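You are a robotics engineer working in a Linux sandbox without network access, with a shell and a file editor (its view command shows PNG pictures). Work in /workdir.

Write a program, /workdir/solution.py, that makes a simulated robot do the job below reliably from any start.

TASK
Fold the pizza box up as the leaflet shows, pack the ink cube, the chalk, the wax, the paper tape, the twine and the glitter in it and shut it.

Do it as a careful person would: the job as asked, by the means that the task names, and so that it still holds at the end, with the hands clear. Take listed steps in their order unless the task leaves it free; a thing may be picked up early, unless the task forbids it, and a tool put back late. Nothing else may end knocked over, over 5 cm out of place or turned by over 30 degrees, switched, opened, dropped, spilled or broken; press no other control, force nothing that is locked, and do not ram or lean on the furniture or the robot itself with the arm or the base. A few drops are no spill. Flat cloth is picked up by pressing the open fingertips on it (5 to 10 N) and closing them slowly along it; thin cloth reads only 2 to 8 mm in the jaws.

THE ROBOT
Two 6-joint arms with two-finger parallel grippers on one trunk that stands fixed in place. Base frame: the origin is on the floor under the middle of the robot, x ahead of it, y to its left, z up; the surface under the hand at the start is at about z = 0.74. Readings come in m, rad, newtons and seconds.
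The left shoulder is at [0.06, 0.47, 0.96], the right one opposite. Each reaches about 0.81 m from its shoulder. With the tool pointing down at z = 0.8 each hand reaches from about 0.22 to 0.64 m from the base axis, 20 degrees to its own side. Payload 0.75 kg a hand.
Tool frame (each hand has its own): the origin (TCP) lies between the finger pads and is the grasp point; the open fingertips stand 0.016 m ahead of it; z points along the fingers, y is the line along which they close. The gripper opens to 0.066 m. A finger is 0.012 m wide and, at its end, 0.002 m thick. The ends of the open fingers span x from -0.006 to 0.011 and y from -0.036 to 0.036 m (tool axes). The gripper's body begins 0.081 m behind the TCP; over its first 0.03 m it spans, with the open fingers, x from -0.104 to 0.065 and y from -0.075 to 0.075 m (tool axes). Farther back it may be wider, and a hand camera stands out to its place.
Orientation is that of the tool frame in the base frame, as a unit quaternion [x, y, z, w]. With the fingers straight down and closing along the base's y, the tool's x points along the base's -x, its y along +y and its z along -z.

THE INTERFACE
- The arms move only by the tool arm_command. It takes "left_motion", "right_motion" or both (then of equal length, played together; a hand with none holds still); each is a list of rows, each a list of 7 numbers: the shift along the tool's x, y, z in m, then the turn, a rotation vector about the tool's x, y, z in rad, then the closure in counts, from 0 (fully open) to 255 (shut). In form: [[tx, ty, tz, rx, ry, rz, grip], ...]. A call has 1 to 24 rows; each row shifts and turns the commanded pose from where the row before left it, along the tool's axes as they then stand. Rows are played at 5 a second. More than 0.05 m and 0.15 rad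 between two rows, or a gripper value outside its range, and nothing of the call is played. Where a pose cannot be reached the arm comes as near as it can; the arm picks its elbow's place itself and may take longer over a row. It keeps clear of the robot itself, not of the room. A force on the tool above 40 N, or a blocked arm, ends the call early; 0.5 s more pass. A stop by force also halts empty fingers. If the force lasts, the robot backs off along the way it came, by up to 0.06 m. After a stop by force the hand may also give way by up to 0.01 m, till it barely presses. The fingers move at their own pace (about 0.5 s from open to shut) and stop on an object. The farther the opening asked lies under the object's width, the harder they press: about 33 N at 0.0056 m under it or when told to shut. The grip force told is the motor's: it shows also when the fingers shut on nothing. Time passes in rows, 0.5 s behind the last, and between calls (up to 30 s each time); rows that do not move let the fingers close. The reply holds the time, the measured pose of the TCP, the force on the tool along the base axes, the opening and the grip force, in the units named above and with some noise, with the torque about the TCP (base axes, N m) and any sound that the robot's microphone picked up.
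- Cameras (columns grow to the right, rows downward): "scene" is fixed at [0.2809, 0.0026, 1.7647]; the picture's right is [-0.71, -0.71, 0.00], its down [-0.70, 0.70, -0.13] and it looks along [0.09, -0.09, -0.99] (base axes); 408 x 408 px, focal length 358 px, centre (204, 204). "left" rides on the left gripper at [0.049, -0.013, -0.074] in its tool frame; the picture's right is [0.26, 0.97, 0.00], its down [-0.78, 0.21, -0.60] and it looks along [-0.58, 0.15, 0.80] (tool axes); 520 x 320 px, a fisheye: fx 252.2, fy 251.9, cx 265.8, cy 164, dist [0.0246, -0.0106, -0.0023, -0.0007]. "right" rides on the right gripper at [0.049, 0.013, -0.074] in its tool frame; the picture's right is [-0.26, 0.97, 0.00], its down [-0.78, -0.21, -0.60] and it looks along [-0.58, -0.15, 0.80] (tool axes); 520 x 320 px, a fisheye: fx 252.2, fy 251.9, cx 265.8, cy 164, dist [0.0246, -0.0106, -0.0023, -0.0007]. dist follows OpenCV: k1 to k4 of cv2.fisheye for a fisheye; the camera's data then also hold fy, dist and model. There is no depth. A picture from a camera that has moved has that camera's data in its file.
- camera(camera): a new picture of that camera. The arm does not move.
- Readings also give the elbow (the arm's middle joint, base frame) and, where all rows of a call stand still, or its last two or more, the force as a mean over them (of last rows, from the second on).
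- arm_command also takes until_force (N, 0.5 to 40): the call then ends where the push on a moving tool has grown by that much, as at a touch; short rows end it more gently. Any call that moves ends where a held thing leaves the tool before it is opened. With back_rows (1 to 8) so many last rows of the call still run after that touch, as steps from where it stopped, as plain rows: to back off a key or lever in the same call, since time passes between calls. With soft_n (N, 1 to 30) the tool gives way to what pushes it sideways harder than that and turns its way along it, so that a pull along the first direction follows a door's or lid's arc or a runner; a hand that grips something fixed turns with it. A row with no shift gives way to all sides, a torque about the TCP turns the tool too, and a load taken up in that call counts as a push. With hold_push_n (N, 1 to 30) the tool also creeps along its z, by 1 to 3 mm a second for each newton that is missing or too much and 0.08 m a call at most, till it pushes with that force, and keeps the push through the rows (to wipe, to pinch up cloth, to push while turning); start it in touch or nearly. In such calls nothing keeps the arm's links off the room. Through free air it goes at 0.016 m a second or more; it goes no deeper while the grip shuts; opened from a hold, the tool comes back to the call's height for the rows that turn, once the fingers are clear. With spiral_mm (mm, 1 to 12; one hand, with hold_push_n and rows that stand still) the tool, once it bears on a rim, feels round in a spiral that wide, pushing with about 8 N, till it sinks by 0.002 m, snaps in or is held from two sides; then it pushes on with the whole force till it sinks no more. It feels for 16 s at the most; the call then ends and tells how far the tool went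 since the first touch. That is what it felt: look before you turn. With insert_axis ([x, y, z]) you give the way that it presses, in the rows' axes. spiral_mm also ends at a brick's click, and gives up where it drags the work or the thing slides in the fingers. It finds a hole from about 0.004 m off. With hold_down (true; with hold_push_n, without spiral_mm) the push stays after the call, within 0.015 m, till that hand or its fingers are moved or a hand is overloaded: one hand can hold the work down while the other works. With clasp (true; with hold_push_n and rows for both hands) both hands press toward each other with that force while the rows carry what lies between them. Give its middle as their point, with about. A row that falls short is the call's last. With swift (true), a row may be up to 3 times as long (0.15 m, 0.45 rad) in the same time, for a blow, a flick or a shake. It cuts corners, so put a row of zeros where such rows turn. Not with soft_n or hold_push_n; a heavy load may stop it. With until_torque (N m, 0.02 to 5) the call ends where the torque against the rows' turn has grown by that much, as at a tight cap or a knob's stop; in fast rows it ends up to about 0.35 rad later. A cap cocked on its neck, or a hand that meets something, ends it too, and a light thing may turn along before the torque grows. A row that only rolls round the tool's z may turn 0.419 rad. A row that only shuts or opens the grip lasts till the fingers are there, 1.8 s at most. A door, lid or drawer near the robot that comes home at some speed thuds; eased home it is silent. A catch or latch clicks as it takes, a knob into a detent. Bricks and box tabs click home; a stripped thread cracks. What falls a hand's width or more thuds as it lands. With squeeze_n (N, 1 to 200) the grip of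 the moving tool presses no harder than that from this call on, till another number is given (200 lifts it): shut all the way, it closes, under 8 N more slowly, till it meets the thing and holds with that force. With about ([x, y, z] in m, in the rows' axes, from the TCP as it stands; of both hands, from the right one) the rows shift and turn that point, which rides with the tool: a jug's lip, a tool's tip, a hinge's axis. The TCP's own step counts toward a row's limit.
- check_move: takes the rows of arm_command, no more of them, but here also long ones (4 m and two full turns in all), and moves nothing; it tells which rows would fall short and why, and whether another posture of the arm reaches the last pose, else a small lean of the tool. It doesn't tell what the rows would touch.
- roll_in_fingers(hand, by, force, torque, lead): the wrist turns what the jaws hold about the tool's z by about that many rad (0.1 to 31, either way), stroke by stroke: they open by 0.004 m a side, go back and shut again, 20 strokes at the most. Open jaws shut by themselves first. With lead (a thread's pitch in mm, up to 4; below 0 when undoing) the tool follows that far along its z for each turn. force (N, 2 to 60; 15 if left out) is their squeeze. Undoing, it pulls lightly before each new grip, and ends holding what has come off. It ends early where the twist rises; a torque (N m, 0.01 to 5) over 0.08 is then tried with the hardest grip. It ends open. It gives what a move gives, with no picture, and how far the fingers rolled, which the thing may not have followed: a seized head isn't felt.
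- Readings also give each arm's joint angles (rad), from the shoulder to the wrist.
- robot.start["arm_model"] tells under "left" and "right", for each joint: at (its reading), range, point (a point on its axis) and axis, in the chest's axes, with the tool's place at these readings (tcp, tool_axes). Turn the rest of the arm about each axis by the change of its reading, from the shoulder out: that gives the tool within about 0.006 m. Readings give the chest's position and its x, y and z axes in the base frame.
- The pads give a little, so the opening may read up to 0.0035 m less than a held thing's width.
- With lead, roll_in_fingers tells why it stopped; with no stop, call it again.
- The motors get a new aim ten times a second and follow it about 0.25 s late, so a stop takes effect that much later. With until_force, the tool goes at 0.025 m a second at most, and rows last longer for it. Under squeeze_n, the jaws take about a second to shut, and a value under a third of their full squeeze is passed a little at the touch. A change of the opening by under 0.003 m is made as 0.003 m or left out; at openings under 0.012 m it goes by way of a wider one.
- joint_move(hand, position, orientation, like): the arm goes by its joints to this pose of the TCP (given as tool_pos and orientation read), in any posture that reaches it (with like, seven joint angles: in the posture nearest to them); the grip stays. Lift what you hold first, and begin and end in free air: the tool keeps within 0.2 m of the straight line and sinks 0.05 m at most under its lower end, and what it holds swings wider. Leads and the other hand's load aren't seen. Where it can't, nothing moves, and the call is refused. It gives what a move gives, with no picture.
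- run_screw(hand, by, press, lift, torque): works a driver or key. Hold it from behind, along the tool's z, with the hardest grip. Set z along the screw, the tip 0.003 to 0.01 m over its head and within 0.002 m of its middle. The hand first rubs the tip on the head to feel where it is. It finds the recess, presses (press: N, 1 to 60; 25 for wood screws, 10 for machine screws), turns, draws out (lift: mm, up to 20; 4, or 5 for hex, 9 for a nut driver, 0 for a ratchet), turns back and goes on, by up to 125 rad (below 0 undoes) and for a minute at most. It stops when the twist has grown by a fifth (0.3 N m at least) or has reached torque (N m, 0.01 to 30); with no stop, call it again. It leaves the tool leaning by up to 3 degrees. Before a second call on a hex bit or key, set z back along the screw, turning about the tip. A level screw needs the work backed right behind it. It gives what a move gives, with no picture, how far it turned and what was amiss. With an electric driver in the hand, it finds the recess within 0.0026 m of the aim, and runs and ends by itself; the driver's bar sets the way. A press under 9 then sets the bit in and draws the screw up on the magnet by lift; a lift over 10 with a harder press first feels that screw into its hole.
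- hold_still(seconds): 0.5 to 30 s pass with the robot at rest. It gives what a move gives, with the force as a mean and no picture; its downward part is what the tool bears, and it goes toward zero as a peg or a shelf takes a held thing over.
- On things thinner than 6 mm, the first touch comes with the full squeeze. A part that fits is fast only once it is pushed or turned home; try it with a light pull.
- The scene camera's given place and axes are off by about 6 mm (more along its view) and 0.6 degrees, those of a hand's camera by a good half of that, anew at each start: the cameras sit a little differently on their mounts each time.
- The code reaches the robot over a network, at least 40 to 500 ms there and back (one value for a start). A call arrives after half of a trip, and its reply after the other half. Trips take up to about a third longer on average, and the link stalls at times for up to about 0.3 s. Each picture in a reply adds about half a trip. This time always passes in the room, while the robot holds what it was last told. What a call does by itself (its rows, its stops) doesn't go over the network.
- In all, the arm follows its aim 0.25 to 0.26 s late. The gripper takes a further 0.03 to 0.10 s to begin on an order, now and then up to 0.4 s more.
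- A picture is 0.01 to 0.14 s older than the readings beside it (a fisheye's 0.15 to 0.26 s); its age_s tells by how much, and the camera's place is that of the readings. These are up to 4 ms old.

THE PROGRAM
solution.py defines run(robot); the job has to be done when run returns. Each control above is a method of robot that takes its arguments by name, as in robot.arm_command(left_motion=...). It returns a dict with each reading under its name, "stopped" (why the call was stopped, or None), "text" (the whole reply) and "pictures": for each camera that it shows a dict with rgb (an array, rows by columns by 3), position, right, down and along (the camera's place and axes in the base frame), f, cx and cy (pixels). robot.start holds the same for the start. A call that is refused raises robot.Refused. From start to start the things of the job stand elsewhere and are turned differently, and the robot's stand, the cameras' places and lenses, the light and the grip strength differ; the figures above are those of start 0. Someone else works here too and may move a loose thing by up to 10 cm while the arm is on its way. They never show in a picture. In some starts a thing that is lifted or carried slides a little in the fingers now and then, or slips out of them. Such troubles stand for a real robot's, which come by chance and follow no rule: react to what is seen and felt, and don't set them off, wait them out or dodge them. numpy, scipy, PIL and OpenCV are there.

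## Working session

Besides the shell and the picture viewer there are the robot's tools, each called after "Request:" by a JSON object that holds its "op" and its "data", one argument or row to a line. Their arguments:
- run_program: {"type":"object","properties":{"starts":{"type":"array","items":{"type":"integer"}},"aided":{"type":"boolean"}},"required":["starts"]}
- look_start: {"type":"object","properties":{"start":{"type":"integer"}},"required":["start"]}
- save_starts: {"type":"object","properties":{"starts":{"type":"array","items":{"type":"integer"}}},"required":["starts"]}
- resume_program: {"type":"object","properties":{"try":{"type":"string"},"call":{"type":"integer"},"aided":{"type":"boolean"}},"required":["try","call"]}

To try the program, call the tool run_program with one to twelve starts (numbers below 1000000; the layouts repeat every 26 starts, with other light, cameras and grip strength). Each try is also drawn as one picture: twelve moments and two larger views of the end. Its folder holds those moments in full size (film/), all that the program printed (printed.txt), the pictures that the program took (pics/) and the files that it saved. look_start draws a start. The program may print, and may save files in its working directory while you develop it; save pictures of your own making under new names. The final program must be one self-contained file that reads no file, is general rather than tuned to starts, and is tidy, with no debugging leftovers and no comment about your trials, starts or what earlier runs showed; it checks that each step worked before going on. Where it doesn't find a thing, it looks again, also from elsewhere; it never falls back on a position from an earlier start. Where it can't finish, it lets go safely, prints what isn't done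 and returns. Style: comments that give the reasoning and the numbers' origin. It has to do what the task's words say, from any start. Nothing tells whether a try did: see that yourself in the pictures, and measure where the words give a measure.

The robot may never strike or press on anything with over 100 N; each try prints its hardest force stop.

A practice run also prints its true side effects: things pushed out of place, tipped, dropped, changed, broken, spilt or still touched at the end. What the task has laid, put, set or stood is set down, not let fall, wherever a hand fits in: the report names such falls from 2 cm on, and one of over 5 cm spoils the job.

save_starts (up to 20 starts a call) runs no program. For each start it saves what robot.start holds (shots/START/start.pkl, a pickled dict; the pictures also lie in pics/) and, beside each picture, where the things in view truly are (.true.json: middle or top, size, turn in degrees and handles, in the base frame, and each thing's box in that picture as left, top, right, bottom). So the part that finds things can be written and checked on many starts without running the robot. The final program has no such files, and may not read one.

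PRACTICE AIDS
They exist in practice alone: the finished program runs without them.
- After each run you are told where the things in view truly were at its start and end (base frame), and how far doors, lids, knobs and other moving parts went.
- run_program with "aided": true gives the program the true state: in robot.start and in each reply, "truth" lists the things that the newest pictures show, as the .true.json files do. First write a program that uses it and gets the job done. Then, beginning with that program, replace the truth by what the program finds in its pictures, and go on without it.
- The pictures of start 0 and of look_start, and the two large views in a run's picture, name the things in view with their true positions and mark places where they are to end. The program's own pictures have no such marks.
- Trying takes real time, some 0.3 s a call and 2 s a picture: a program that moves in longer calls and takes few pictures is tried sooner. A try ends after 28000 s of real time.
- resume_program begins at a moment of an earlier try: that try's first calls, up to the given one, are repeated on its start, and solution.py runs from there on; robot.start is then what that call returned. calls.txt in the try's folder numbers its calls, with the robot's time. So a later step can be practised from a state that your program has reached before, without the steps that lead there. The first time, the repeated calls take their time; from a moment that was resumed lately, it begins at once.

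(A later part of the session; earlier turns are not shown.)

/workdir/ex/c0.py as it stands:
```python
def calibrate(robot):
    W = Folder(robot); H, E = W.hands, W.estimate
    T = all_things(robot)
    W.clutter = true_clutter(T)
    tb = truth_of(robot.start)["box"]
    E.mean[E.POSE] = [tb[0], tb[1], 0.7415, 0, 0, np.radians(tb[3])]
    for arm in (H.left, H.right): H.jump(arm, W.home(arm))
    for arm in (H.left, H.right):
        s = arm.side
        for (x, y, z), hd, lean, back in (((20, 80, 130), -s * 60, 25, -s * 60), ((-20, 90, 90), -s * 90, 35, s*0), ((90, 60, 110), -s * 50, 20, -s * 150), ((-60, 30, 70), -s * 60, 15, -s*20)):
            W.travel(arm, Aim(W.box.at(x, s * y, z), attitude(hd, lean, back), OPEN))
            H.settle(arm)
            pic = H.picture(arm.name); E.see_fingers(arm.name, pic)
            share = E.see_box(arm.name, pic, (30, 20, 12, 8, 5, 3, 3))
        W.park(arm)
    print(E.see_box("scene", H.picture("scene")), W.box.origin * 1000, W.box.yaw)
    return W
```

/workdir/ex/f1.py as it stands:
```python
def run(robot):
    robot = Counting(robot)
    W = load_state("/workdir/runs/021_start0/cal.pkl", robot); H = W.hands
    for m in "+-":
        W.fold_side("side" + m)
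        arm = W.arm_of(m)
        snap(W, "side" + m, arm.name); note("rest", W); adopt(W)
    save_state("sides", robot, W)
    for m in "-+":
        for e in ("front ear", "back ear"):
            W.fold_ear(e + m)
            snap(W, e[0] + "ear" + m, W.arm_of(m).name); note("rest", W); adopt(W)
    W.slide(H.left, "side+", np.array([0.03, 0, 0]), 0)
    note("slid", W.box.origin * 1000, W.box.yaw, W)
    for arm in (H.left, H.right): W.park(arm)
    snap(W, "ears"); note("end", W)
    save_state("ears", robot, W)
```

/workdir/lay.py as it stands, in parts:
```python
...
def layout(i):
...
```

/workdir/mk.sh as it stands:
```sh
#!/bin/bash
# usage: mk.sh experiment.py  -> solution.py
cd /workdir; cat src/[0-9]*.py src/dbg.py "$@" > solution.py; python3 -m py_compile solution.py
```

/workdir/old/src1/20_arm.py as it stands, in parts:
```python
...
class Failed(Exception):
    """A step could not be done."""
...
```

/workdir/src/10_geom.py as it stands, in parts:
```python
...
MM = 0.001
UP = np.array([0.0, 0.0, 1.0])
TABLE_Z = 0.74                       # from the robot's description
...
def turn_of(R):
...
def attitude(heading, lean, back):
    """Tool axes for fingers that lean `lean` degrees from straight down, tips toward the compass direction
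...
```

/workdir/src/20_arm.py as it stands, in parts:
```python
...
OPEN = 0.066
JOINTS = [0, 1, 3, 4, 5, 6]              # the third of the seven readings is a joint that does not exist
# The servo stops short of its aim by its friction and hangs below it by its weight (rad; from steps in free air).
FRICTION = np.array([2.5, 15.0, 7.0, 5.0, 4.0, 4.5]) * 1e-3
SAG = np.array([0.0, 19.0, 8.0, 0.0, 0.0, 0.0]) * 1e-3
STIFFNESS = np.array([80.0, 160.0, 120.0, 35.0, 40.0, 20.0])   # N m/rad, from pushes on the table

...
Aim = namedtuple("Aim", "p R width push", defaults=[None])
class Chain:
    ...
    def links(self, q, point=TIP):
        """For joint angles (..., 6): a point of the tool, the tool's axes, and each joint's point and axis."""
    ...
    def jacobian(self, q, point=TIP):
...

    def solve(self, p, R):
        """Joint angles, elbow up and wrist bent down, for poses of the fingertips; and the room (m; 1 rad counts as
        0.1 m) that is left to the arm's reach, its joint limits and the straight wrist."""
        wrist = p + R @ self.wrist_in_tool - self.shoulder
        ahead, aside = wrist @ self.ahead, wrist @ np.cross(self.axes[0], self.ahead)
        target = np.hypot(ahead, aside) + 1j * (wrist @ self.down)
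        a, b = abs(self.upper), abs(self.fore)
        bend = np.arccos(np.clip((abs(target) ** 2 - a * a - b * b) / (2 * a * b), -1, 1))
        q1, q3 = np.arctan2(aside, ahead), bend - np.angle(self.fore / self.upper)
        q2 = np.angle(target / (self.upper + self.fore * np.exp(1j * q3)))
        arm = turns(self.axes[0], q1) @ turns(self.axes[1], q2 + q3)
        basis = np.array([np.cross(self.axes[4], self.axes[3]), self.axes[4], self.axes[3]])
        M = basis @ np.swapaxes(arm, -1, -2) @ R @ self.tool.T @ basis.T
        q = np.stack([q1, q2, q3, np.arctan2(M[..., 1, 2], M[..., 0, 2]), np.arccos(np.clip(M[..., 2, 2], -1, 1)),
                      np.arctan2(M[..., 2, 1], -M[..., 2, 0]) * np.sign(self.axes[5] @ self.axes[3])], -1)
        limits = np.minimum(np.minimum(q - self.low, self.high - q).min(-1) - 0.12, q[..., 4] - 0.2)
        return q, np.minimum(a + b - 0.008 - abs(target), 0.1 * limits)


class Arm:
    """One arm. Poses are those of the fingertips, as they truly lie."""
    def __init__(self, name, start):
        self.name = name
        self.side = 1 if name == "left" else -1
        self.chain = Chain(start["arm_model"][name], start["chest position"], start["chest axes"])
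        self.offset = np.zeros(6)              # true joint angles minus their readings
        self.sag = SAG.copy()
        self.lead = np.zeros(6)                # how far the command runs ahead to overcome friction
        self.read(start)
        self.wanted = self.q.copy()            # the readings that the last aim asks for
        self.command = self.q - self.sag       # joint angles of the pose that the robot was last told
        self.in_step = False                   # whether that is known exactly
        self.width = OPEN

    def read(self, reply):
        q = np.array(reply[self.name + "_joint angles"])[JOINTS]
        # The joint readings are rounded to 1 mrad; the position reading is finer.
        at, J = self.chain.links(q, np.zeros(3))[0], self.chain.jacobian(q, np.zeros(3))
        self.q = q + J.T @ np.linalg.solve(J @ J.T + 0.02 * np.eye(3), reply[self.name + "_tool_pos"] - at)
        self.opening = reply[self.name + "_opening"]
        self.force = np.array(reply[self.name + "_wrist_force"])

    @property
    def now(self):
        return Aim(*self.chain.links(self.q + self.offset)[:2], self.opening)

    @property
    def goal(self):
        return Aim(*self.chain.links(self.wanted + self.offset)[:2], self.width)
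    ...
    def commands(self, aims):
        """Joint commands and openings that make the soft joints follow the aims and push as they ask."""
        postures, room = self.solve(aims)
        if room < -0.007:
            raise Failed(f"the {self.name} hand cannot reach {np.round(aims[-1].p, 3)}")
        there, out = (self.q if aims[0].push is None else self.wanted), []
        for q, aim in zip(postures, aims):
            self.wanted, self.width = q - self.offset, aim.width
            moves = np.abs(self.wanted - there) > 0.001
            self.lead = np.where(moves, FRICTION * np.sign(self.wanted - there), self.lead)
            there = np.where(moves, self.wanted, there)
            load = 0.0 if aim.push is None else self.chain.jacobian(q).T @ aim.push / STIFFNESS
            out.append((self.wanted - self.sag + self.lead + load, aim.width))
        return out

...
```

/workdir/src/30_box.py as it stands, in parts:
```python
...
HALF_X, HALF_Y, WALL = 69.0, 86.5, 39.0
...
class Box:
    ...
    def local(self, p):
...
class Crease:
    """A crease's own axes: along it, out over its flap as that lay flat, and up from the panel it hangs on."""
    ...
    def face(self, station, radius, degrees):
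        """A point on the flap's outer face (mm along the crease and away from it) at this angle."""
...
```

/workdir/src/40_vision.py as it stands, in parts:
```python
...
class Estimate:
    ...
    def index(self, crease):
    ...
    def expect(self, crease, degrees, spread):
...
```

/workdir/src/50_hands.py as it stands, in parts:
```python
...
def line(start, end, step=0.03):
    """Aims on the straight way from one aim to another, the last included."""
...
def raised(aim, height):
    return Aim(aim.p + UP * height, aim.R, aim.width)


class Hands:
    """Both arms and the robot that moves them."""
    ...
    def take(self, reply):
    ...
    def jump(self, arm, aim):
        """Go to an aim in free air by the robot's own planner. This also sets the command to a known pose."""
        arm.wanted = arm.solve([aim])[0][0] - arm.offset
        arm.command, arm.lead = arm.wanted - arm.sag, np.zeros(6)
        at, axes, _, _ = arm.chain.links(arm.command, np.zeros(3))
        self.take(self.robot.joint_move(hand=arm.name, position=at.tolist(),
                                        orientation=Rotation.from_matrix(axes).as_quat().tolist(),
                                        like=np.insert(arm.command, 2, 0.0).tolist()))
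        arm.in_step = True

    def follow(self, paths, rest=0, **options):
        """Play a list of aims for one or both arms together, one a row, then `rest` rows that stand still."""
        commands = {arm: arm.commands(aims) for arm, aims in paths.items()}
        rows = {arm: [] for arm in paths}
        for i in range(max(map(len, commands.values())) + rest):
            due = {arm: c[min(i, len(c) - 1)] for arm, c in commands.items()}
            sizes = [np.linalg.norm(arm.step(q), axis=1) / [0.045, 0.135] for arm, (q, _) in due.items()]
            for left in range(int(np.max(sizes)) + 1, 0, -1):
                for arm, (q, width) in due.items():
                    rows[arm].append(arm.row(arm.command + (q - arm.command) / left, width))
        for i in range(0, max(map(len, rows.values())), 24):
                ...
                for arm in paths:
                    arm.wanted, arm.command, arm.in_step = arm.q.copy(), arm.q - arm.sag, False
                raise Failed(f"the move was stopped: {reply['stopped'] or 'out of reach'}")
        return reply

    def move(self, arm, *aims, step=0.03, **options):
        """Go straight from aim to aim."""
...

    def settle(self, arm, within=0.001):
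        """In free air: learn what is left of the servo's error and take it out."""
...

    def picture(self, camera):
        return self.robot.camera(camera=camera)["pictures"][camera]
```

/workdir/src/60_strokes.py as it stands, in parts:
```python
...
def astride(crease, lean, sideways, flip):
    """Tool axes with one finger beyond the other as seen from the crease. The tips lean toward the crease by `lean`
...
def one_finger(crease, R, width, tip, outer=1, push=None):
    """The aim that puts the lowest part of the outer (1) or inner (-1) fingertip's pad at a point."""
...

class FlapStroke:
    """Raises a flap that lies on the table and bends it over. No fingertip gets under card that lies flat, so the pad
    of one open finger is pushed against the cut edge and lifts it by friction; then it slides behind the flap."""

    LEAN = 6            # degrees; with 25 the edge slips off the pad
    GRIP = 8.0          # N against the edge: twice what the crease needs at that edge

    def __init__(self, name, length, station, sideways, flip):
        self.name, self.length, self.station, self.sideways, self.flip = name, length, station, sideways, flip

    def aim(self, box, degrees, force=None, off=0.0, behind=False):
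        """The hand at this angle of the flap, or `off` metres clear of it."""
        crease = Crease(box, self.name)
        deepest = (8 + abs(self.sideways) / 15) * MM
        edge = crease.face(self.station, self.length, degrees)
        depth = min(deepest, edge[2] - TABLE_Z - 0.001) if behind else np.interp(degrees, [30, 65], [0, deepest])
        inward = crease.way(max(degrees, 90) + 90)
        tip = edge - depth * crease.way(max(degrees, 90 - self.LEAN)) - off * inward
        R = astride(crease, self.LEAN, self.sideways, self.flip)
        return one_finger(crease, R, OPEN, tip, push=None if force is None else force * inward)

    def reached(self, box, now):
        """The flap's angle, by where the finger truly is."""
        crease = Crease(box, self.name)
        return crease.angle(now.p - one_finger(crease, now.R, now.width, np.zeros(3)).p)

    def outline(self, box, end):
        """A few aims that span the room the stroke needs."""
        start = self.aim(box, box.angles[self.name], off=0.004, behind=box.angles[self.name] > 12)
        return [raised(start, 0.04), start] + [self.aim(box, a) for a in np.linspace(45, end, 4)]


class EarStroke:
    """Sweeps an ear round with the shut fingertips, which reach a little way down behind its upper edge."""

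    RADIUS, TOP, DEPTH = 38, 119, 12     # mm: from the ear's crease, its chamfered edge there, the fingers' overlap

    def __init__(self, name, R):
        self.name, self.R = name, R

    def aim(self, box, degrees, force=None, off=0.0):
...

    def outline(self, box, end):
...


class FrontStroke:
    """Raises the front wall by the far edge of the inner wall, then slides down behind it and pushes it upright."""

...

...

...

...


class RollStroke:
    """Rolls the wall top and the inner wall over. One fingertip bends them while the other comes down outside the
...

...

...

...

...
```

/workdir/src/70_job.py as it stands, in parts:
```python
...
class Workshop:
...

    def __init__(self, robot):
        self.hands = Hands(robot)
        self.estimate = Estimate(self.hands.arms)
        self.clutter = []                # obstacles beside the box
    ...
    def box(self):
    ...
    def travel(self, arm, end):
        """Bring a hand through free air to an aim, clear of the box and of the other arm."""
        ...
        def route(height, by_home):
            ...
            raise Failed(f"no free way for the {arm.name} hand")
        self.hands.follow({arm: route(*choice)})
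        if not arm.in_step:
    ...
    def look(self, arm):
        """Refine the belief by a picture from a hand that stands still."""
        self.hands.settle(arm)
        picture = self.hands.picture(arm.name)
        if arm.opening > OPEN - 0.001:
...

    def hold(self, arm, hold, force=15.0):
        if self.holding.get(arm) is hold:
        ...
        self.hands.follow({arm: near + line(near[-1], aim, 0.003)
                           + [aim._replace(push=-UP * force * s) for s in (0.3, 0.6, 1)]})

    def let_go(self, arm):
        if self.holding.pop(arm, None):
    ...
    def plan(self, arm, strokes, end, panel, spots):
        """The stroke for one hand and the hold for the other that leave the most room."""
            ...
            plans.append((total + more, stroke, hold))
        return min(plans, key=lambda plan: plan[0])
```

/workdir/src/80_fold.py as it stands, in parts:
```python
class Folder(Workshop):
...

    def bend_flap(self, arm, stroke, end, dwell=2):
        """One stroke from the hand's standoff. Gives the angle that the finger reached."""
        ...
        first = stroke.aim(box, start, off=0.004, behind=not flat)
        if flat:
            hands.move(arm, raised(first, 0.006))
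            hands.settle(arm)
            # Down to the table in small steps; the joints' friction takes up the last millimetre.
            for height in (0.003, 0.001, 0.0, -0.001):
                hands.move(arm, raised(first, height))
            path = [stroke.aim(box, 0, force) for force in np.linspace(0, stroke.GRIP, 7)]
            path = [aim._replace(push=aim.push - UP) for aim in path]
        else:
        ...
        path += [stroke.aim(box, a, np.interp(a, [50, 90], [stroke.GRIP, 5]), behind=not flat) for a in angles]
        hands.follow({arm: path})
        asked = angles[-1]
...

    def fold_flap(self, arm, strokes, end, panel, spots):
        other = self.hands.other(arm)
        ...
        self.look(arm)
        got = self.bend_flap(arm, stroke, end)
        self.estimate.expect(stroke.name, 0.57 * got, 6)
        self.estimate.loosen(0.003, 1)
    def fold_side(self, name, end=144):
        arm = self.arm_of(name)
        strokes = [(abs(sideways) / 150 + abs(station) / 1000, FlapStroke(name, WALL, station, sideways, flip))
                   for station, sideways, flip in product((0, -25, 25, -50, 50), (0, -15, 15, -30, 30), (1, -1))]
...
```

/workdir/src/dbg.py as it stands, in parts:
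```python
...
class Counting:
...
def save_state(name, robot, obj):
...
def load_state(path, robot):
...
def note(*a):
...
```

```bash
cd /workdir && cat > an7.py <<'E'
from lay import *
import matplotlib
E
python3 -c "import matplotlib" 2>&1; cat > an7.py <<'E'
from lay import *
for st in (0,3,8):
  log=pickle.load(open(f'runs/025_start{st}/log.pkl','rb')); s=layout(st)[2]
  for k,n in enumerate(('left','right')):
    a=Arm(n,s); D=np.array([[*x[k][0],*x[k][1],*x[k][2],*x[k][3]] for x in log]).reshape(-1,4,6)
    cmd,q,want,lead=D.transpose(1,0,2)
    p,R,pts,ax=a.chain.links(q)
    # gravity torque for point masses at the elbow, wrist, and gripper
    G=np.stack([np.einsum('nij,nij->ni',np.cross(ax,(m[:,None]-pts)),np.broadcast_to(-UP,ax.shape))*(np.arange(6)<j) for m,j in ((pts[:,2],2),(pts[:,4],4),(p-R[:,:,2]*0.14,6))],-1)@[0.6,0.8,1.0]*9.8
    dq=np.diff(q,axis=0,prepend=q[:1]); e=(q-cmd)*1000
    out=[]; E=np.zeros_like(q)
    for j in range(6):
        m=(np.abs(dq[:,j])>0.002)&(np.sign(dq[:,j])==np.sign(lead[:,j]))
        sg=np.sign(dq[m,j])
        X=np.c_[np.ones(m.sum()),-sg]; c=np.linalg.lstsq(X,e[m,j],rcond=None)[0]; r0=np.std(e[m,j]-X@c)
        X2=np.c_[G[m,j],-sg,-sg*np.abs(G[m,j])]; c2=np.linalg.lstsq(X2,e[m,j],rcond=None)[0]; r1=np.std(e[m,j]-X2@c2)
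        out.append(f"J{j} sag{c[0]:.1f} f{c[1]:.1f} r{r0:.1f} / {np.round(c2,1)} r{r1:.1f}")
    print(st,n,'G',np.abs(G).mean(0),' | '.join(out))
    print('   tip err mm rms',np.std(p-a.chain.links(want)[0],axis=0)*1000,np.mean(p-a.chain.links(want)[0],axis=0)*1000)
E
python3 an7.py
```

```text
Traceback (most recent call last):
  File "<string>", line 1, in <module>
    import matplotlib
ModuleNotFoundError: No module named 'matplotlib'
0 left G [0.  8.1 4.5 0.1 0.1 0. ] J0 sag-0.9 f2.5 r2.6 / [0.  2.4 0. ] r2.6 | J1 sag18.6 f12.1 r5.0 / [2.3 1.7 1.3] r3.1 | J2 sag6.2 f6.3 r4.2 / [1.4 3.3 0.7] r4.3 | J3 sag1.8 f3.7 r3.4 / [-11.2   3.3   5.8] r3.5 | J4 sag-0.8 f3.4 r3.8 / [-3.   4.  -7.3] r3.8 | J5 sag-4.2 f3.1 r5.2 / [541.4   0.  684.2] r5.3
   tip err mm rms [0.8 1.  1.8] [ 0.7 -0.4  0.4]
0 right G [0.  7.9 4.4 0.1 0.1 0. ] J0 sag-0.1 f2.3 r2.3 / [0.  2.3 0. ] r2.3 | J1 sag16.2 f11.5 r4.7 / [2.1 4.1 1. ] r3.6 | J2 sag6.9 f6.7 r4.5 / [ 1.5  9.6 -0.7] r4.5 | J3 sag-0.1 f3.2 r3.5 / [11.9  2.4 11.2] r3.2 | J4 sag1.7 f4.5 r3.6 / [12.1  4.1  4.8] r3.6 | J5 sag1.6 f3.0 r4.7 / [  -9.6    3.8 -125.8] r4.7
   tip err mm rms [1.1 0.9 1.9] [0.2 0.2 1.1]
3 left G [0.  8.1 4.5 0.1 0.1 0. ] J0 sag-0.6 f2.3 r1.9 / [0.  2.3 0. ] r1.9 | J1 sag16.9 f12.2 r4.4 / [2.1 1.1 1.4] r2.2 | J2 sag9.2 f8.8 r3.4 / [2.  5.4 0.7] r3.4 | J3 sag0.3 f2.9 r3.5 / [-5.5  3.1 -3.7] r3.5 | J4 sag-2.3 f3.9 r3.6 / [-10.1   4.1  -2.1] r3.8 | J5 sag-3.1 f2.8 r4.9 / [580.3   2.2 -82.5] r4.8
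   tip err mm rms [1.  1.  2.1] [ 0.4 -0.1  0.4]
3 right G [0.  7.9 4.5 0.1 0.1 0. ] J0 sag-0.3 f2.4 r2.1 / [0.  2.4 0. ] r2.1 | J1 sag16.4 f12.4 r3.4 / [2.1 4.4 1.1] r2.2 | J2 sag4.4 f6.4 r3.5 / [ 1.   7.7 -0.3] r3.5 | J3 sag-0.7 f3.6 r4.7 / [24.1  2.5 16.2] r4.0 | J4 sag3.2 f3.7 r3.5 / [ 22.9   5.1 -18.4] r3.6 | J5 sag1.5 f4.5 r6.1 / [-307.7    3.7  153.9] r5.6
   tip err mm rms [0.9 0.9 1.6] [0.8 0.3 1.6]
8 left G [0.  8.1 4.5 0.1 0.1 0. ] J0 sag0.2 f3.0 r2.4 / [0. 3. 0.] r2.4 | J1 sag16.6 f13.1 r4.1 / [2.  1.1 1.5] r2.2 | J2 sag9.9 f8.4 r3.9 / [ 2.2 -4.1  2.8] r3.7 | J3 sag-0.6 f3.3 r3.9 / [ 3.3  1.7 30.1] r3.8 | J4 sag-3.8 f3.9 r3.6 / [-22.5   3.5   5. ] r4.3 | J5 sag-2.0 f3.2 r5.1 / [568.    1.1 494.6] r4.8
   tip err mm rms [1.  1.1 1.7] [ 0.3 -0.3  0.4]
8 right G [0.  7.9 4.4 0.1 0.1 0. ] J0 sag0.3 f1.8 r2.1 / [0.  1.8 0. ] r2.1 | J1 sag14.4 f11.5 r3.1 / [ 1.9 -1.5  1.7] r2.1 | J2 sag8.5 f7.9 r4.0 / [ 1.9 -1.1  2. ] r3.8 | J3 sag-0.7 f3.2 r3.8 / [14.   2.4  9.9] r3.5 | J4 sag-0.3 f5.1 r3.8 / [6.9 4.7 2.2] r3.7 | J5 sag1.0 f3.1 r5.8 / [-327.2    4.2 -292.2] r5.4
   tip err mm rms [0.9 0.9 1.9] [0.2 0.2 1.4]
```

```bash
cd /workdir && python3 - <<'E'
s=open('src/20_arm.py').read()
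old=s[s.index("# The servo stops short"):s.index("STIFFNESS =")]
s=s.replace(old,'''# The servo stops short of its aim by its friction and hangs below it by the arm's weight. Both were fitted to steps
# in free air: rad, and rad for each N m of weight, with three masses (kg) at the elbow, the wrist and the gripper.
MASSES = np.array([0.6, 0.8, 1.0])
FRICTION = np.array([2.4, 2.5, 4.0, 3.4, 4.0, 3.3]) * 1e-3
FRICTION_BY_WEIGHT = np.array([0.0, 1.2, 0.8, 0.0, 0.0, 0.0]) * 1e-3
SAG_BY_WEIGHT = np.array([0.0, 2.1, 1.65, 0.0, 0.0, 0.0]) * 1e-3
''')
s=s.replace('''    def solve(self, p, R):''','''    def weight(self, q):
        """The torque of the arm's own weight on each joint."""
        p, R, points, axes = self.links(q)
        masses = np.array([points[2], points[4], p - 0.14 * R[:, 2]])
        carried = np.arange(6) < np.array([[2], [4], [6]])
        return -9.8 * MASSES @ (np.cross(axes, masses[:, None] - points)[..., 2] * carried)

    def solve(self, p, R):''')
s=s.replace('''        self.sag = SAG.copy()
        self.lead = np.zeros(6)                # how far the command runs ahead to overcome friction
        self.read(start)
        self.wanted = self.q.copy()            # the readings that the last aim asks for
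        self.command = self.q - self.sag       # joint angles of the pose that the robot was last told
        self.in_step = False                   # whether that is known exactly
        self.width = OPEN
''','''        self.width = OPEN
        self.read(start)
        self.restart(self.q)

    def restart(self, q):
        self.wanted = q.copy()                 # the readings that the last aim asks for
        self.way = np.zeros(6)                 # which way each joint last moved
        self.command = self.drive(None)        # joint angles of the pose that the robot was last told
        self.in_step = False                   # whether those are known exactly

    def drive(self, push):
        """The command that holds the wanted angles against weight and friction and pushes with a force."""
        weight = self.chain.weight(self.wanted)
        command = self.wanted - SAG_BY_WEIGHT * weight + self.way * (FRICTION + FRICTION_BY_WEIGHT * np.abs(weight))
        return command if push is None else command + self.chain.jacobian(self.wanted).T @ push / STIFFNESS
''')
s=s.replace('''            self.lead = np.where(moves, FRICTION * np.sign(self.wanted - there), self.lead)
            there = np.where(moves, self.wanted, there)
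            load = 0.0 if aim.push is None else self.chain.jacobian(q).T @ aim.push / STIFFNESS
            out.append((self.wanted - self.sag + self.lead + load, aim.width))
''','''            self.way = np.where(moves, np.sign(self.wanted - there), self.way)
            there = np.where(moves, self.wanted, there)
            out.append((self.drive(aim.push), aim.width))
''')
s=s.replace("there, out = (self.q if aims[0].push is None else self.wanted), []","there, out = self.wanted, []")
open('src/20_arm.py','w').write(s)
s=open('src/50_hands.py').read()
s=s.replace('''        arm.wanted = arm.solve([aim])[0][0] - arm.offset
        arm.command, arm.lead = arm.wanted - arm.sag, np.zeros(6)
''','''        arm.restart(arm.solve([aim])[0][0] - arm.offset)
''').replace("arm.wanted, arm.command, arm.in_step = arm.q.copy(), arm.q - arm.sag, False","arm.restart(arm.q)")
s=s[:s.index("    def settle(")]+s[s.index("    def picture("):]
open('src/50_hands.py','w').write(s)
s=open('src/70_job.py').read()
s=s.replace("        self.hands.settle(arm)\n","").replace("self.hands.follow({arm: route(*choice)})","self.hands.follow({arm: route(*choice)}, rest=1)")
s=s.replace("        return min(plans, key=lambda plan: plan[0])\n","""        best = min(plans, key=lambda plan: plan[0])
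        if best[0] > 3:
            raise Failed(f"no room to fold the {name} {best[0]:.1f}")
        return best
""")
open('src/70_job.py','w').write(s)
s=open('src/80_fold.py').read()
old=s[s.index("        if flat:\n"):s.index("        hands.follow({arm: path})")]
s=s.replace(old,'''        if flat:
            self.catch_edge(arm, lambda *a, **k: stroke.aim(box, *a, **k), stroke.GRIP)
        else:
            hands.move(arm, first, step=0.01)
        angles = np.r_[np.arange(start + 3, 45, 3), np.arange(max(45, start), end - 15, 5)]
        path = [stroke.aim(box, a, np.interp(a, [50, 90], [stroke.GRIP, 5]), behind=not flat) for a in angles]
        path = [aim._replace(push=aim.push - UP * max(0, 3 - a / 4)) for a, aim in zip(angles, path)]
''')
s=s.replace('''    def bend_flap(''','''    def catch_edge(self, arm, aim, grip):
        """Set a fingertip on the table beside a flat edge and slide it against that, bearing on the table."""
        beside = aim(0, off=0.004)
        down = line(arm.goal, raised(beside, 0.008), 0.02) + line(raised(beside, 0.008), beside, 0.003)
        self.hands.follow({arm: down + [beside._replace(push=-UP * f) for f in (1.5, 3)]})
        note("table", self.box.local(arm.now.p) - self.box.local(beside.p), arm.force, self)
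        across = [aim(0, 0.0, off=off) for off in (0.002, 0.0)] + [aim(0, f) for f in np.linspace(2, grip + 2, 5)]
        self.hands.follow({arm: [a._replace(push=a.push - 3 * UP) for a in across]})
        note("edge", self.box.local(arm.now.p) - self.box.local(beside.p), arm.force, self)

    def bend_flap(''').replace("        hands.settle(arm)\n","")
open('src/80_fold.py','w').write(s)
s=open('ex/c0.py').read()
s=s.replace("            H.settle(arm)\n","")
open('ex/c0.py','w').write(s)
s=open('ex/f1.py').read()
s=s.replace('''load_state("/workdir/runs/021_start0/cal.pkl", robot); H = W.hands''','''calibrate(robot); H = W.hands; save_state("cal", robot, W)''')
open('ex/f1.py','w').write(s)
E
./mk.sh ex/c0.py ex/f1.py
```

```text
(no output)
```

Request:
{"op": "run_program", "data": {
  "starts": [0],
  "aided": true
}}

```text
start 0: the program crashed; ended at 148 s after 56 calls; force stops 0; side effects: kit box is still touched; picture: runs/026_start0/film.png
truly, at the start (base frame, m): pizza box middle [0.36, -0.014, 0.741], turned -94.0 degrees; ink cube middle [0.562, 0.249, 0.757], turned 103.0 degrees; pizza box inside top [0.361, -0.014, 0.743], turned -94.0 degrees; chalk middle [0.491, 0.226, 0.757], turned 108.0 degrees; wax middle [0.42, 0.203, 0.757], turned 113.0 degrees; paper tape middle [0.436, -0.245, 0.757], turned 116.0 degrees; twine middle [0.372, -0.283, 0.757], turned 121.0 degrees; glitter middle [0.307, -0.321, 0.757], turned 126.0 degrees; pizza box right side middle [0.353, -0.12, 0.741], turned to 0.0 degrees (shut 90.0, open 0.0); pizza box right back ear middle [0.441, -0.125, 0.741], turned to 0.0 degrees (shut 90.0, open 0.0); second narrow board middle [0.372, -0.283, 0.744], turned 121.0 degrees; pizza box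 right front ear middle [0.263, -0.114, 0.741], turned to 0.0 degrees (shut 90.0, open 0.0); pizza box right lid wing middle [0.528, -0.121, 0.741], turned to 0.0 degrees (shut 90.0, open 0.0); pizza box back wall middle [0.448, -0.02, 0.741], turned to -0.0 degrees (shut 90.0, open 0.0); pizza box left side middle [0.366, 0.092, 0.741], turned to 0.0 degrees (shut 90.0, open 0.0); pizza box left front ear middle [0.277, 0.097, 0.741], turned to 0.0 degrees (shut 90.0, open 0.0)
truly, at the end (base frame, m): pizza box middle [0.363, -0.016, 0.741], turned -93.0 degrees; ink cube middle [0.562, 0.249, 0.757], turned 103.0 degrees; pizza box inside top [0.365, -0.016, 0.743], turned -93.0 degrees; chalk middle [0.491, 0.226, 0.757], turned 108.0 degrees; wax middle [0.42, 0.203, 0.757], turned 113.0 degrees; paper tape middle [0.436, -0.245, 0.757], turned 116.0 degrees; twine middle [0.372, -0.283, 0.757], turned 121.0 degrees; glitter middle [0.307, -0.321, 0.757], turned 126.0 degrees; pizza box left side middle [0.369, 0.09, 0.741], turned to 0.1 degrees (shut 90.0, open 0.0); pizza box left front ear middle [0.279, 0.094, 0.742], turned to 0.1 degrees (shut 90.0, open 0.0); pizza box front wall middle [0.275, -0.012, 0.742], turned to 0.1 degrees (shut 90.0, open 0.0); pizza box right side middle [0.358, -0.122, 0.742], turned to 0.1 degrees (shut 90.0, open 0.0); pizza box wall top middle [0.252, -0.01, 0.742], turned to -0.0 degrees (shut 90.0, open 0.0); pizza box inner wall middle [0.229, -0.009, 0.742], turned to -0.0 degrees (shut 90.0, open 0.0); pizza box right back ear middle [0.446, -0.126, 0.742], turned to 0.1 degrees (shut 90.0, open 0.0); pizza box back wall middle [0.452, -0.02, 0.741], turned to 0.0 degrees (shut 90.0, open 0.0)
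truly, parts that move: pizza box right side turns from 90 (shut) to 0 (open) degrees: 0 at the start, 0 to 0.1 on the way, 0.1 at the end; pizza box right back ear turns from 90 (shut) to 0 (open) degrees: 0 at the start, 0 to 0.1 on the way, 0.1 at the end; pizza box right front ear turns from 90 (shut) to 0 (open) degrees: 0 at the start, 0 to 0.1 on the way, 0.1 at the end; pizza box right lid wing turns from 90 (shut) to 0 (open) degrees: 0 at the start, 0 to 0 on the way, 0 at the end; pizza box back wall turns from 90 (shut) to 0 (open) degrees: -0 at the start, -0 to 0.1 on the way, 0 at the end; pizza box left side turns from 90 (shut) to 0 (open) degrees: 0 at the start, 0 to 0.1 on the way, 0.1 at the end; pizza box left front ear turns from 90 (shut) to 0 (open) degrees: 0 at the start, 0 to 0.1 on the way, 0.1 at the end; pizza box front wall turns from 90 (shut) to 0 (open) degrees: -0 at the start, -0 to 0.1 on the way, 0.1 at the end
0.9967948717948718 [355.8 -16.2 742.1] -3.7490985438471305
checkpoint cal call 25
plan side+ 0.42 {'name': 'side+', 'length': 39.0, 'station': 25, 'sideways': 0, 'flip': 1} (-40, -50)
[32] table [-2.4  0.9  0.8] [-3.4  5.3 14.9] | T: {} [359. -15.  -4.   0.]
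[33] edge [ 1.7 -5.5  1. ] [-7.7 18.6 11.4] | T: {} [360. -16.  -4.   0.]
[35] flap side+ asked 125.0 got 141.5 | T: {} [361. -17.  -5.   0.]
[39] rest | T: {} [361. -17.  -5.   0.]
plan side- 0.38 {'name': 'side-', 'length': 39.0, 'station': 25, 'sideways': 0, 'flip': 1} (-40, 50)
[48] table [-1.4 -0.4 -0.1] [-1.8 -2.2 12. ] | T: {} [360. -19.  -5.   0.]
[49] edge [4.6 6.8 0.5] [ -6.  -17.1   6.6] | T: {} [362. -17.  -4.   0.]
[51] flap side- asked 125.0 got 136.0 | T: {} [363. -16.  -3.   0.]
[52] flap side- asked 133.0 got 143.4 | T: {} [363. -16.  -3.   0.]
[56] rest | T: {} [363. -16.  -3.   0.]
checkpoint sides call 56
Traceback (most recent call last):
  File "solution.py", line 1297, in run
    W.fold_ear(e + m)
    ~~~~~~~~~~^^^^^^^
  File "solution.py", line 1116, in fold_ear
    total, stroke, hold = self.plan(arm, strokes, end, "floor", spots)
                          ~~~~~~~~~^^^^^^^^^^^^^^^^^^^^^^^^^^^^^^^^^^^
  File "solution.py", line 1038, in plan
    raise Failed(f"no room to fold the {name} {best[0]:.1f}")
devsol.Failed: no room to fold the front ear- 7.4
```

```bash
cd /workdir && cat > ex/f3.py <<'E'
def run(robot):
    robot = Counting(robot)
    W = load_state("/workdir/runs/026_start0/cal.pkl", robot); H = W.hands
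    s = FlapStroke("side+", WALL, 25, 0, 1)
    hold = ("floor", (-40, -50), attitude(60, 42, 60))
    W.hold(H.right, hold)
    arm = H.left
    W.travel(arm, s.outline(W.box, 144)[0]); W.look(arm)
    save_state("ready", robot, W)
    box = W.box; c = Crease(box, "side+")
    f = lambda a: box.local(a.p - one_finger(c, a.R, a.width, np.zeros(3)).p)
    W.catch_edge(arm, lambda *a, **k: s.aim(box, *a, **k), 8)
    for a in range(3, 46, 3):
        aim = s.aim(box, a, 8); aim = aim._replace(push=aim.push - UP * max(0, 3 - a / 4))
        H.follow({arm: [aim]})
        note(a, f(arm.goal), f(arm.now), arm.force, arm.way, np.degrees(turn_of(arm.now.R @ arm.goal.R.T) @ box.axes), W)
E
./mk.sh ex/f3.py
```

```text
(no output)
```

Request:
{"op": "resume_program", "data": {
  "try": "026_start0",
  "call": 25,
  "aided": true
}}

```text
start 0: the program crashed; ended at 66 s after 0 calls; force stops 0; side effects: none; picture: runs/027_start0/film.png
truly, at the start (base frame, m): pizza box middle [0.36, -0.014, 0.741], turned -94.0 degrees; ink cube middle [0.562, 0.249, 0.757], turned 103.0 degrees; pizza box inside top [0.361, -0.014, 0.743], turned -94.0 degrees; chalk middle [0.491, 0.226, 0.757], turned 108.0 degrees; wax middle [0.42, 0.203, 0.757], turned 113.0 degrees; paper tape middle [0.436, -0.245, 0.757], turned 116.0 degrees; twine middle [0.372, -0.283, 0.757], turned 121.0 degrees; glitter middle [0.307, -0.321, 0.757], turned 126.0 degrees; pizza box right side middle [0.353, -0.12, 0.741], turned to 0.0 degrees (shut 90.0, open 0.0); pizza box right back ear middle [0.441, -0.125, 0.741], turned to 0.0 degrees (shut 90.0, open 0.0); second narrow board middle [0.372, -0.283, 0.744], turned 121.0 degrees; pizza box right front ear middle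 [0.263, -0.114, 0.741], turned to 0.0 degrees (shut 90.0, open 0.0); pizza box right lid wing middle [0.528, -0.121, 0.741], turned to 0.0 degrees (shut 90.0, open 0.0); pizza box back wall middle [0.448, -0.02, 0.741], turned to -0.0 degrees (shut 90.0, open 0.0); pizza box left side middle [0.366, 0.092, 0.741], turned to 0.0 degrees (shut 90.0, open 0.0); pizza box left front ear middle [0.277, 0.097, 0.741], turned to 0.0 degrees (shut 90.0, open 0.0)
truly, at the end (base frame, m): pizza box middle [0.36, -0.014, 0.741], turned -94.0 degrees; ink cube middle [0.562, 0.249, 0.757], turned 103.0 degrees; pizza box inside top [0.361, -0.014, 0.743], turned -94.0 degrees; chalk middle [0.491, 0.226, 0.757], turned 108.0 degrees; wax middle [0.42, 0.203, 0.757], turned 113.0 degrees; paper tape middle [0.436, -0.245, 0.757], turned 116.0 degrees; twine middle [0.372, -0.283, 0.757], turned 121.0 degrees; glitter middle [0.307, -0.321, 0.757], turned 126.0 degrees; second narrow board middle [0.372, -0.283, 0.744], turned 121.0 degrees; first narrow board middle [0.491, 0.226, 0.744], turned 108.0 degrees; pizza box right side middle [0.353, -0.12, 0.741], turned to 0.0 degrees (shut 90.0, open 0.0); pizza box right front ear middle [0.263, -0.114, 0.741], turned to 0.0 degrees (shut 90.0, open 0.0); pizza box right back ear middle [0.441, -0.125, 0.741], turned to 0.0 degrees (shut 90.0, open 0.0); pizza box left front ear middle [0.277, 0.097, 0.741], turned to 0.0 degrees (shut 90.0, open 0.0); yellow gift box middle [0.57, 0.768, 0.774], turned -81.0 degrees; pizza box left side middle [0.366, 0.092, 0.741], turned to 0.0 degrees (shut 90.0, open 0.0)
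truly, parts that move: pizza box right side turns from 90 (shut) to 0 (open) degrees: 0 at the start, 0 to 0 on the way, 0 at the end; pizza box right back ear turns from 90 (shut) to 0 (open) degrees: 0 at the start, 0 to 0 on the way, 0 at the end; pizza box right front ear turns from 90 (shut) to 0 (open) degrees: 0 at the start, 0 to 0 on the way, 0 at the end; pizza box right lid wing turns from 90 (shut) to 0 (open) degrees: 0 at the start, 0 to 0 on the way, 0 at the end; pizza box back wall turns from 90 (shut) to 0 (open) degrees: -0 at the start, -0 to -0 on the way, -0 at the end; pizza box left side turns from 90 (shut) to 0 (open) degrees: 0 at the start, 0 to 0 on the way, 0 at the end; pizza box left front ear turns from 90 (shut) to 0 (open) degrees: 0 at the start, 0 to 0 on the way, 0 at the end; pizza box front wall turns from 90 (shut) to 0 (open) degrees: -0 at the start, -0 to -0 on the way, -0 at the end
Traceback (most recent call last):
  File "solution.py", line 1274, in run
    W.hold(H.right, hold)
    ~~~~~~^^^^^^^^^^^^^^^
  File "solution.py", line 1003, in hold
    self.travel(arm, self.hold_aims(hold)[0])
    ~~~~~~~~~~~^^^^^^^^^^^^^^^^^^^^^^^^^^^^^^
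  File "solution.py", line 968, in travel
    raise Failed(f"no free way for the {arm.name} hand")
devsol.Failed: no free way for the right hand
```

```bash
cd /workdir && python3 - <<'E'
s=open('ex/f3.py').read()
s=s.replace('''hold = ("floor", (-40, -50), attitude(60, 42, 60))''','''hold = W.plan(H.left, [(0, s)], 144, "floor", [(-40, -50)])[2]''')
open('ex/f3.py','w').write(s)
E
./mk.sh ex/f3.py
```

```text
(no output)
```

Request:
{"op": "resume_program", "data": {
  "try": "026_start0",
  "call": 25,
  "aided": true
}}

```text
start 0: the program ran to its end; ended at 97 s after 22 calls; force stops 0; side effects: kit box is still touched; picture: runs/028_start0/film.png
truly, at the start (base frame, m): pizza box middle [0.36, -0.014, 0.741], turned -94.0 degrees; ink cube middle [0.562, 0.249, 0.757], turned 103.0 degrees; pizza box inside top [0.361, -0.014, 0.743], turned -94.0 degrees; chalk middle [0.491, 0.226, 0.757], turned 108.0 degrees; wax middle [0.42, 0.203, 0.757], turned 113.0 degrees; paper tape middle [0.436, -0.245, 0.757], turned 116.0 degrees; twine middle [0.372, -0.283, 0.757], turned 121.0 degrees; glitter middle [0.307, -0.321, 0.757], turned 126.0 degrees; pizza box right side middle [0.353, -0.12, 0.741], turned to 0.0 degrees (shut 90.0, open 0.0); pizza box right back ear middle [0.441, -0.125, 0.741], turned to 0.0 degrees (shut 90.0, open 0.0); second narrow board middle [0.372, -0.283, 0.744], turned 121.0 degrees; pizza box right front ear middle [0.263, -0.114, 0.741], turned to 0.0 degrees (shut 90.0, open 0.0); pizza box right lid wing middle [0.528, -0.121, 0.741], turned to 0.0 degrees (shut 90.0, open 0.0); pizza box back wall middle [0.448, -0.02, 0.741], turned to -0.0 degrees (shut 90.0, open 0.0); pizza box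 left side middle [0.366, 0.092, 0.741], turned to 0.0 degrees (shut 90.0, open 0.0); pizza box left front ear middle [0.277, 0.097, 0.741], turned to 0.0 degrees (shut 90.0, open 0.0)
truly, at the end (base frame, m): pizza box middle [0.362, -0.018, 0.741], turned -96.0 degrees; ink cube middle [0.562, 0.249, 0.757], turned 103.0 degrees; pizza box inside top [0.363, -0.018, 0.743], turned -96.0 degrees; chalk middle [0.491, 0.226, 0.757], turned 108.0 degrees; wax middle [0.42, 0.203, 0.757], turned 113.0 degrees; paper tape middle [0.436, -0.245, 0.757], turned 116.0 degrees; twine middle [0.372, -0.283, 0.757], turned 121.0 degrees; glitter middle [0.307, -0.321, 0.757], turned 126.0 degrees; pizza box right side middle [0.351, -0.124, 0.741], turned to 0.1 degrees (shut 90.0, open 0.0); pizza box left side middle [0.372, 0.088, 0.741], turned to -0.0 degrees (shut 90.0, open 0.0); pizza box right front ear middle [0.262, -0.115, 0.742], turned to 0.1 degrees (shut 90.0, open 0.0); pizza box front wall middle [0.273, -0.009, 0.742], turned to 0.1 degrees (shut 90.0, open 0.0); pizza box wall top middle [0.25, -0.007, 0.742], turned to -0.0 degrees (shut 90.0, open 0.0); pizza box left back ear middle [0.459, 0.079, 0.742], turned to 0.0 degrees (shut 90.0, open 0.0); pizza box back wall middle [0.45, -0.027, 0.741], turned to 0.0 degrees (shut 90.0, open 0.0); pizza box inner wall middle [0.228, -0.005, 0.742], turned to -0.0 degrees (shut 90.0, open 0.0)
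truly, parts that move: pizza box right side turns from 90 (shut) to 0 (open) degrees: 0 at the start, 0 to 0.1 on the way, 0.1 at the end; pizza box right back ear turns from 90 (shut) to 0 (open) degrees: 0 at the start, 0 to 0 on the way, 0 at the end; pizza box right front ear turns from 90 (shut) to 0 (open) degrees: 0 at the start, 0 to 0.1 on the way, 0.1 at the end; pizza box right lid wing turns from 90 (shut) to 0 (open) degrees: 0 at the start, 0 to 0 on the way, 0 at the end; pizza box back wall turns from 90 (shut) to 0 (open) degrees: -0 at the start, -0 to 0.1 on the way, 0 at the end; pizza box left side turns from 90 (shut) to 0 (open) degrees: 0 at the start, 0 to 12.8 on the way, -0 at the end; pizza box left front ear turns from 90 (shut) to 0 (open) degrees: 0 at the start, 0 to 0 on the way, 0 at the end; pizza box front wall turns from 90 (shut) to 0 (open) degrees: -0 at the start, -0 to 0.1 on the way, 0.1 at the end
checkpoint ready call 30
[31] table [-1.7  1.7  0.8] [-3.5  4.3 14. ] | T: {} [359. -15.  -4.   0.]
[32] edge [ 2.8 -5.8  1.2] [-10.5  23.3  10.2] | T: {} [360. -16.  -4.   0.]
[33] 3 [ 25.  125.6   2. ] [ 28.6 122.5   1. ] [ 6.4  2.8 -7.4] [ 1. -1. -1. -1.  1.  1.] [-0.9 -0.5  0.5] | T: {} [361. -17.  -5.   0.]
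[34] 6 [ 25.  125.5   4.1] [ 28.8 122.3   1.5] [  6.2   4.  -10.1] [ 1. -1. -1. -1.  1.  1.] [-0.9 -0.6  0.5] | T: {} [361. -17.  -5.   0.]
[35] 9 [ 25.  125.3   6.1] [ 29.6 121.6   5.2] [ 9.7 -0.9 -9. ] [ 1. -1. -1. -1.  1.  1.] [-1.1 -0.8  0.3] | T: {'side+': 6} [361. -17.  -5.   0.]
[36] 12 [ 25.  125.    8.1] [ 30.  121.3   7. ] [  2.3   7.1 -10.4] [ 1. -1. -1. -1.  1.  1.] [-1.1 -0.6  0.4] | T: {'side+': 9} [361. -18.  -5.   0.]
[37] 15 [ 25.  124.6  10.1] [ 30.2 121.    8.3] [  2.4   5.4 -11. ] [ 1. -1. -1. -1.  1.  1.] [-1.1 -0.6  0.4] | T: {'side+': 11} [361. -18.  -5.   0.]
[38] 18 [ 25.  124.1  12.1] [ 30.6 120.3   9.7] [  2.6   6.9 -11. ] [ 1. -1. -1. -1.  1.  1.] [-1.2 -0.6  0.3] | T: {'side+': 13} [362. -18.  -6.   0.]
[39] 21 [ 25.  123.5  14.1] [15.2 95.6 22.6] [ 1.  -2.2 -6. ] [ 1. -1. -1. -1.  1.  1.] [-2.9 -1.1 -1.6] | T: {} [362. -18.  -6.   0.]
[40] 24 [ 25.  122.8  16. ] [17.5 95.9 24. ] [ 0.2 -0.6 -7.1] [ 1. -1. -1. -1.  1.  1.] [-3.1 -1.2 -1.2] | T: {} [362. -18.  -6.   0.]
[41] 27 [ 25.  122.   17.9] [17.5 95.9 25.3] [ 1.1 -1.9 -6.1] [ 1. -1. -1. -1.  1.  1.] [-3.  -1.2 -1.3] | T: {} [362. -18.  -6.   0.]
[42] 30 [ 25.  121.1  19.7] [18.3 94.7 28. ] [ 0.9 -0.3 -6.3] [ 1. -1. -1. -1.  1.  1.] [-3.1 -1.1 -1.1] | T: {} [362. -18.  -6.   0.]
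[43] 33 [ 25.  120.   20.8] [18.2 94.  28.6] [ 3.6 -2.9 -8.3] [ 1. -1. -1. -1.  1.  1.] [-3.1 -1.2 -1. ] | T: {} [362. -18.  -6.   0.]
[44] 36 [ 25.  118.8  21.8] [17.7 92.3 30.3] [-0.7  0.1 -7.8] [ 1. -1. -1. -1.  1.  1.] [-3.1 -1.1 -1. ] | T: {} [362. -18.  -6.   0.]
[45] 39 [ 25.  117.6  22.8] [18.1 91.4 32.2] [ 0.2  0.5 -5.6] [ 1. -1. -1. -1.  1.  1.] [-3.2 -1.2 -1. ] | T: {} [362. -18.  -6.   0.]
[46] 42 [ 25.  116.2  23.8] [17.9 89.6 31.9] [-5.6  8.5  3. ] [ 1.  1. -1. -1.  1.  1.] [-3.1 -1.2 -0.9] | T: {} [362. -18.  -6.   0.]
[47] 45 [ 25.  114.8  24.6] [18.2 89.1 31.8] [-7.2  9.8  1.6] [ 1.  1. -1. -1.  1.  1.] [-3.1 -1.2 -0.9] | T: {} [362. -18.  -6.   0.]
```

```bash
cd /workdir && python3 - <<'E'
s=open('src/60_strokes.py').read()
a=s.index("class FlapStroke:"); b=s.index("class EarStroke:")
s=s[:a]+'''class FlapStroke:
    """Raises a flap that lies on the table and bends it over, with the pad of one open finger. No fingertip gets under
    card that lies flat: the pad first lifts the cut edge by friction till the crease keeps a little of the bend."""

    LEAN = 6            # degrees; with 25 the edge slips off the pad
    LIFT = 36           # degrees; some 12 of them stay

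    def __init__(self, name, length, radius, station, sideways, flip):
        """The flap's length from its crease, the radius at which the finger ends up pushing, and its place along
        the crease (all mm)."""
        self.name, self.length, self.radius = name, length, radius - abs(sideways) / 15
        self.station, self.sideways, self.flip = station, sideways, flip

    def hand(self, crease, tip, push=None):
        return one_finger(crease, astride(crease, self.LEAN, self.sideways, self.flip), OPEN, tip, push=push)

    def on_edge(self, box, degrees, force=0.0, off=0.0):
        """The fingertip against the cut edge, or `off` metres clear of it, pushing toward the crease."""
        crease = Crease(box, self.name)
        way = crease.way(degrees)
        return self.hand(crease, crease.face(self.station, self.length, degrees) + off * way, -force * way)

    def behind(self, box, degrees, force=0.0, off=0.0):
        """The finger behind the flap. Its edge slides up the pad as it rises; past upright the tip pushes its face."""
        crease = Crease(box, self.name)
        edge = crease.face(self.station, self.length, degrees)
        depth = min(np.interp(degrees, [35, 75], [8, self.length - self.radius]) * MM, edge[2] - TABLE_Z)
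        inward = crease.way(max(degrees, 90) + 90)
        return self.hand(crease, edge - depth * crease.way(max(degrees, 90 - self.LEAN)) - off * inward, force * inward)

    def tip(self, box, now):
        """Where the fingertip truly is: the flap's angle by that, and the distance from the crease in mm."""
        crease = Crease(box, self.name)
        tip = now.p - one_finger(crease, now.R, now.width, np.zeros(3)).p
        return crease.angle(tip), np.linalg.norm(np.cross(tip - crease.origin, crease.axis)) / MM

    def outline(self, box, end):
        """A few aims that span the room the stroke needs."""
        start = self.behind(box, box.angles[self.name], off=0.004)
        return [raised(start, 0.04), start] + [self.behind(box, a) for a in np.linspace(45, end, 4)]


'''+s[b:]
a=s.index("class FrontStroke:"); b=s.index("class RollStroke:")
s=s[:a]+s[b:]
s=s.replace("    return Aim(aim.p + UP","    return Aim(aim.p + UP")
open('src/60_strokes.py','w').write(s)

s=open('src/70_job.py').read()
s=s.replace('''    def let_go(self, arm):''','''    def push(self, arm, aims, **options):
        """Play aims that push on the box, while the hand that holds it down pushes back along the table."""
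        other, paths = self.hands.other(arm), {arm: aims}
        if other in self.holding:
            paths[other] = [other.goal._replace(push=-UP * self.HOLD - 0.6 * (0 if a.push is None else a.push * [1, 1, 0]))
                            for a in aims]
        return self.hands.follow(paths, **options)

    def let_go(self, arm):''').replace("def hold(self, arm, hold, force=15.0):","def hold(self, arm, hold):").replace("-UP * force * s","-UP * self.HOLD * s")
s=s.replace('''    def __init__(self, robot):
        self.hands = Hands(robot)
        self.estimate''','''    HOLD = 17.0                      # N

    def __init__(self, robot):
        self.hands = Hands(robot)
        self.estimate''')
open('src/70_job.py','w').write(s)

s=open('src/80_fold.py').read()
a=s.index("    def catch_edge("); b=s.index("    def fold_flap(")
s=s[:a]+'''    def lift_edge(self, arm, stroke, grip):
        """Lift a flat flap by its cut edge. Tells whether the edge stayed on the fingertip."""
        box = self.box
        beside = stroke.on_edge(box, 0, off=0.004)
        down = line(arm.goal, raised(beside, 0.008), 0.02) + line(raised(beside, 0.008), beside, 0.003)
        # The fingertip bears on the table with 3 N till it has the edge, so that it cannot ride over the card.
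        across = [beside] * 2 + [stroke.on_edge(box, 0, off=0.002)] + [stroke.on_edge(box, 0, f) for f in np.linspace(0, grip, 6)]
        angles = np.arange(3, stroke.LIFT + 1, 3)
        path = [(aim, 3) for aim in across] + [(stroke.on_edge(box, a, grip), max(0, 3 - a / 3)) for a in angles]
        self.push(arm, down + [aim._replace(push=aim.push - UP * weight) for aim, weight in path])
        angle, radius = stroke.tip(box, arm.now)
        note("lifted", stroke.name, grip, angle, radius, arm.force, self.hands.other(arm).force, self)
        held = radius > stroke.length - 12 and angle > stroke.LIFT - 15
        if held:
            back = zip(np.linspace(angle, 15, 5), np.linspace(grip, 0.3 * grip, 5))
            self.push(arm, [stroke.on_edge(box, a, f) for a, f in back] + [stroke.on_edge(box, 13), stroke.on_edge(box, 13, off=0.006)])
        else:
            self.push(arm, line(arm.goal, raised(arm.goal, 0.01)))
        return held

    def bend_flap(self, arm, stroke, end, dwell=2):
        """Push a flap that stands off the table over to an angle. Gives the angle that the finger reached."""
        hands, box, name = self.hands, self.box, stroke.name
        start = box.angles[name]
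        first = stroke.behind(box, start, off=0.005)
        angles = np.r_[np.arange(start, 45, 3), np.arange(max(45, start), end - 15, 5)]
        forces = np.interp(angles, [20, 60, 90], [10, 7, 5]) * 39 / stroke.length ** 0.5 / 39 ** 0.5
        ramp = [stroke.behind(box, start, f) for f in np.linspace(0, forces[0], 4)[:-1]]
        self.push(arm, line(arm.goal, first, 0.006) + ramp + [stroke.behind(box, a, f) for a, f in zip(angles, forces)])
        asked = angles[-1]
        for _ in range(4):
            got, radius = stroke.tip(box, arm.now)
            note("flap", name, "asked", asked, "got", got, radius, self)
            if got > end - 3:
                break
            more = np.linspace(asked, asked + min(20, end - got), 4)[1:]
            self.push(arm, [stroke.behind(box, a, 5) for a in more])
            asked = more[-1]
        if dwell:
            hands.take(hands.robot.hold_still(seconds=dwell))
        back = [stroke.behind(box, a, f) for a, f in zip(np.linspace(got, 0.55 * got - 5, 8), np.linspace(3, 0, 8))]
        clear = stroke.behind(box, 0.55 * got - 5, off=0.004)
        self.push(arm, back + [clear] + line(clear, raised(clear, (stroke.length - stroke.radius + 30) * MM)))
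        return got

'''+s[b:]
s=s.replace('''        got = self.bend_flap(arm, stroke, end)
''','''        if self.box.angles[stroke.name] < 8:
            if not self.lift_edge(arm, stroke, 14 * (39 / stroke.length) ** 0.5):
                raise Failed("slipped")
            note("set", self)
            self.estimate.expect(stroke.name, 12, 4)
        got = self.bend_flap(arm, stroke, end)
''').replace("FlapStroke(name, WALL, station, sideways, flip)","FlapStroke(name, WALL, 31, station, sideways, flip)")
open('src/80_fold.py','w').write(s)
s=open('ex/f1.py').read()
s=s.replace('''calibrate(robot); H = W.hands; save_state("cal", robot, W)''','''load_state("/workdir/runs/026_start0/cal.pkl", robot); H = W.hands''')
open('ex/f1.py','w').write(s)
E
./mk.sh ex/f1.py
```

```text
(no output)
```

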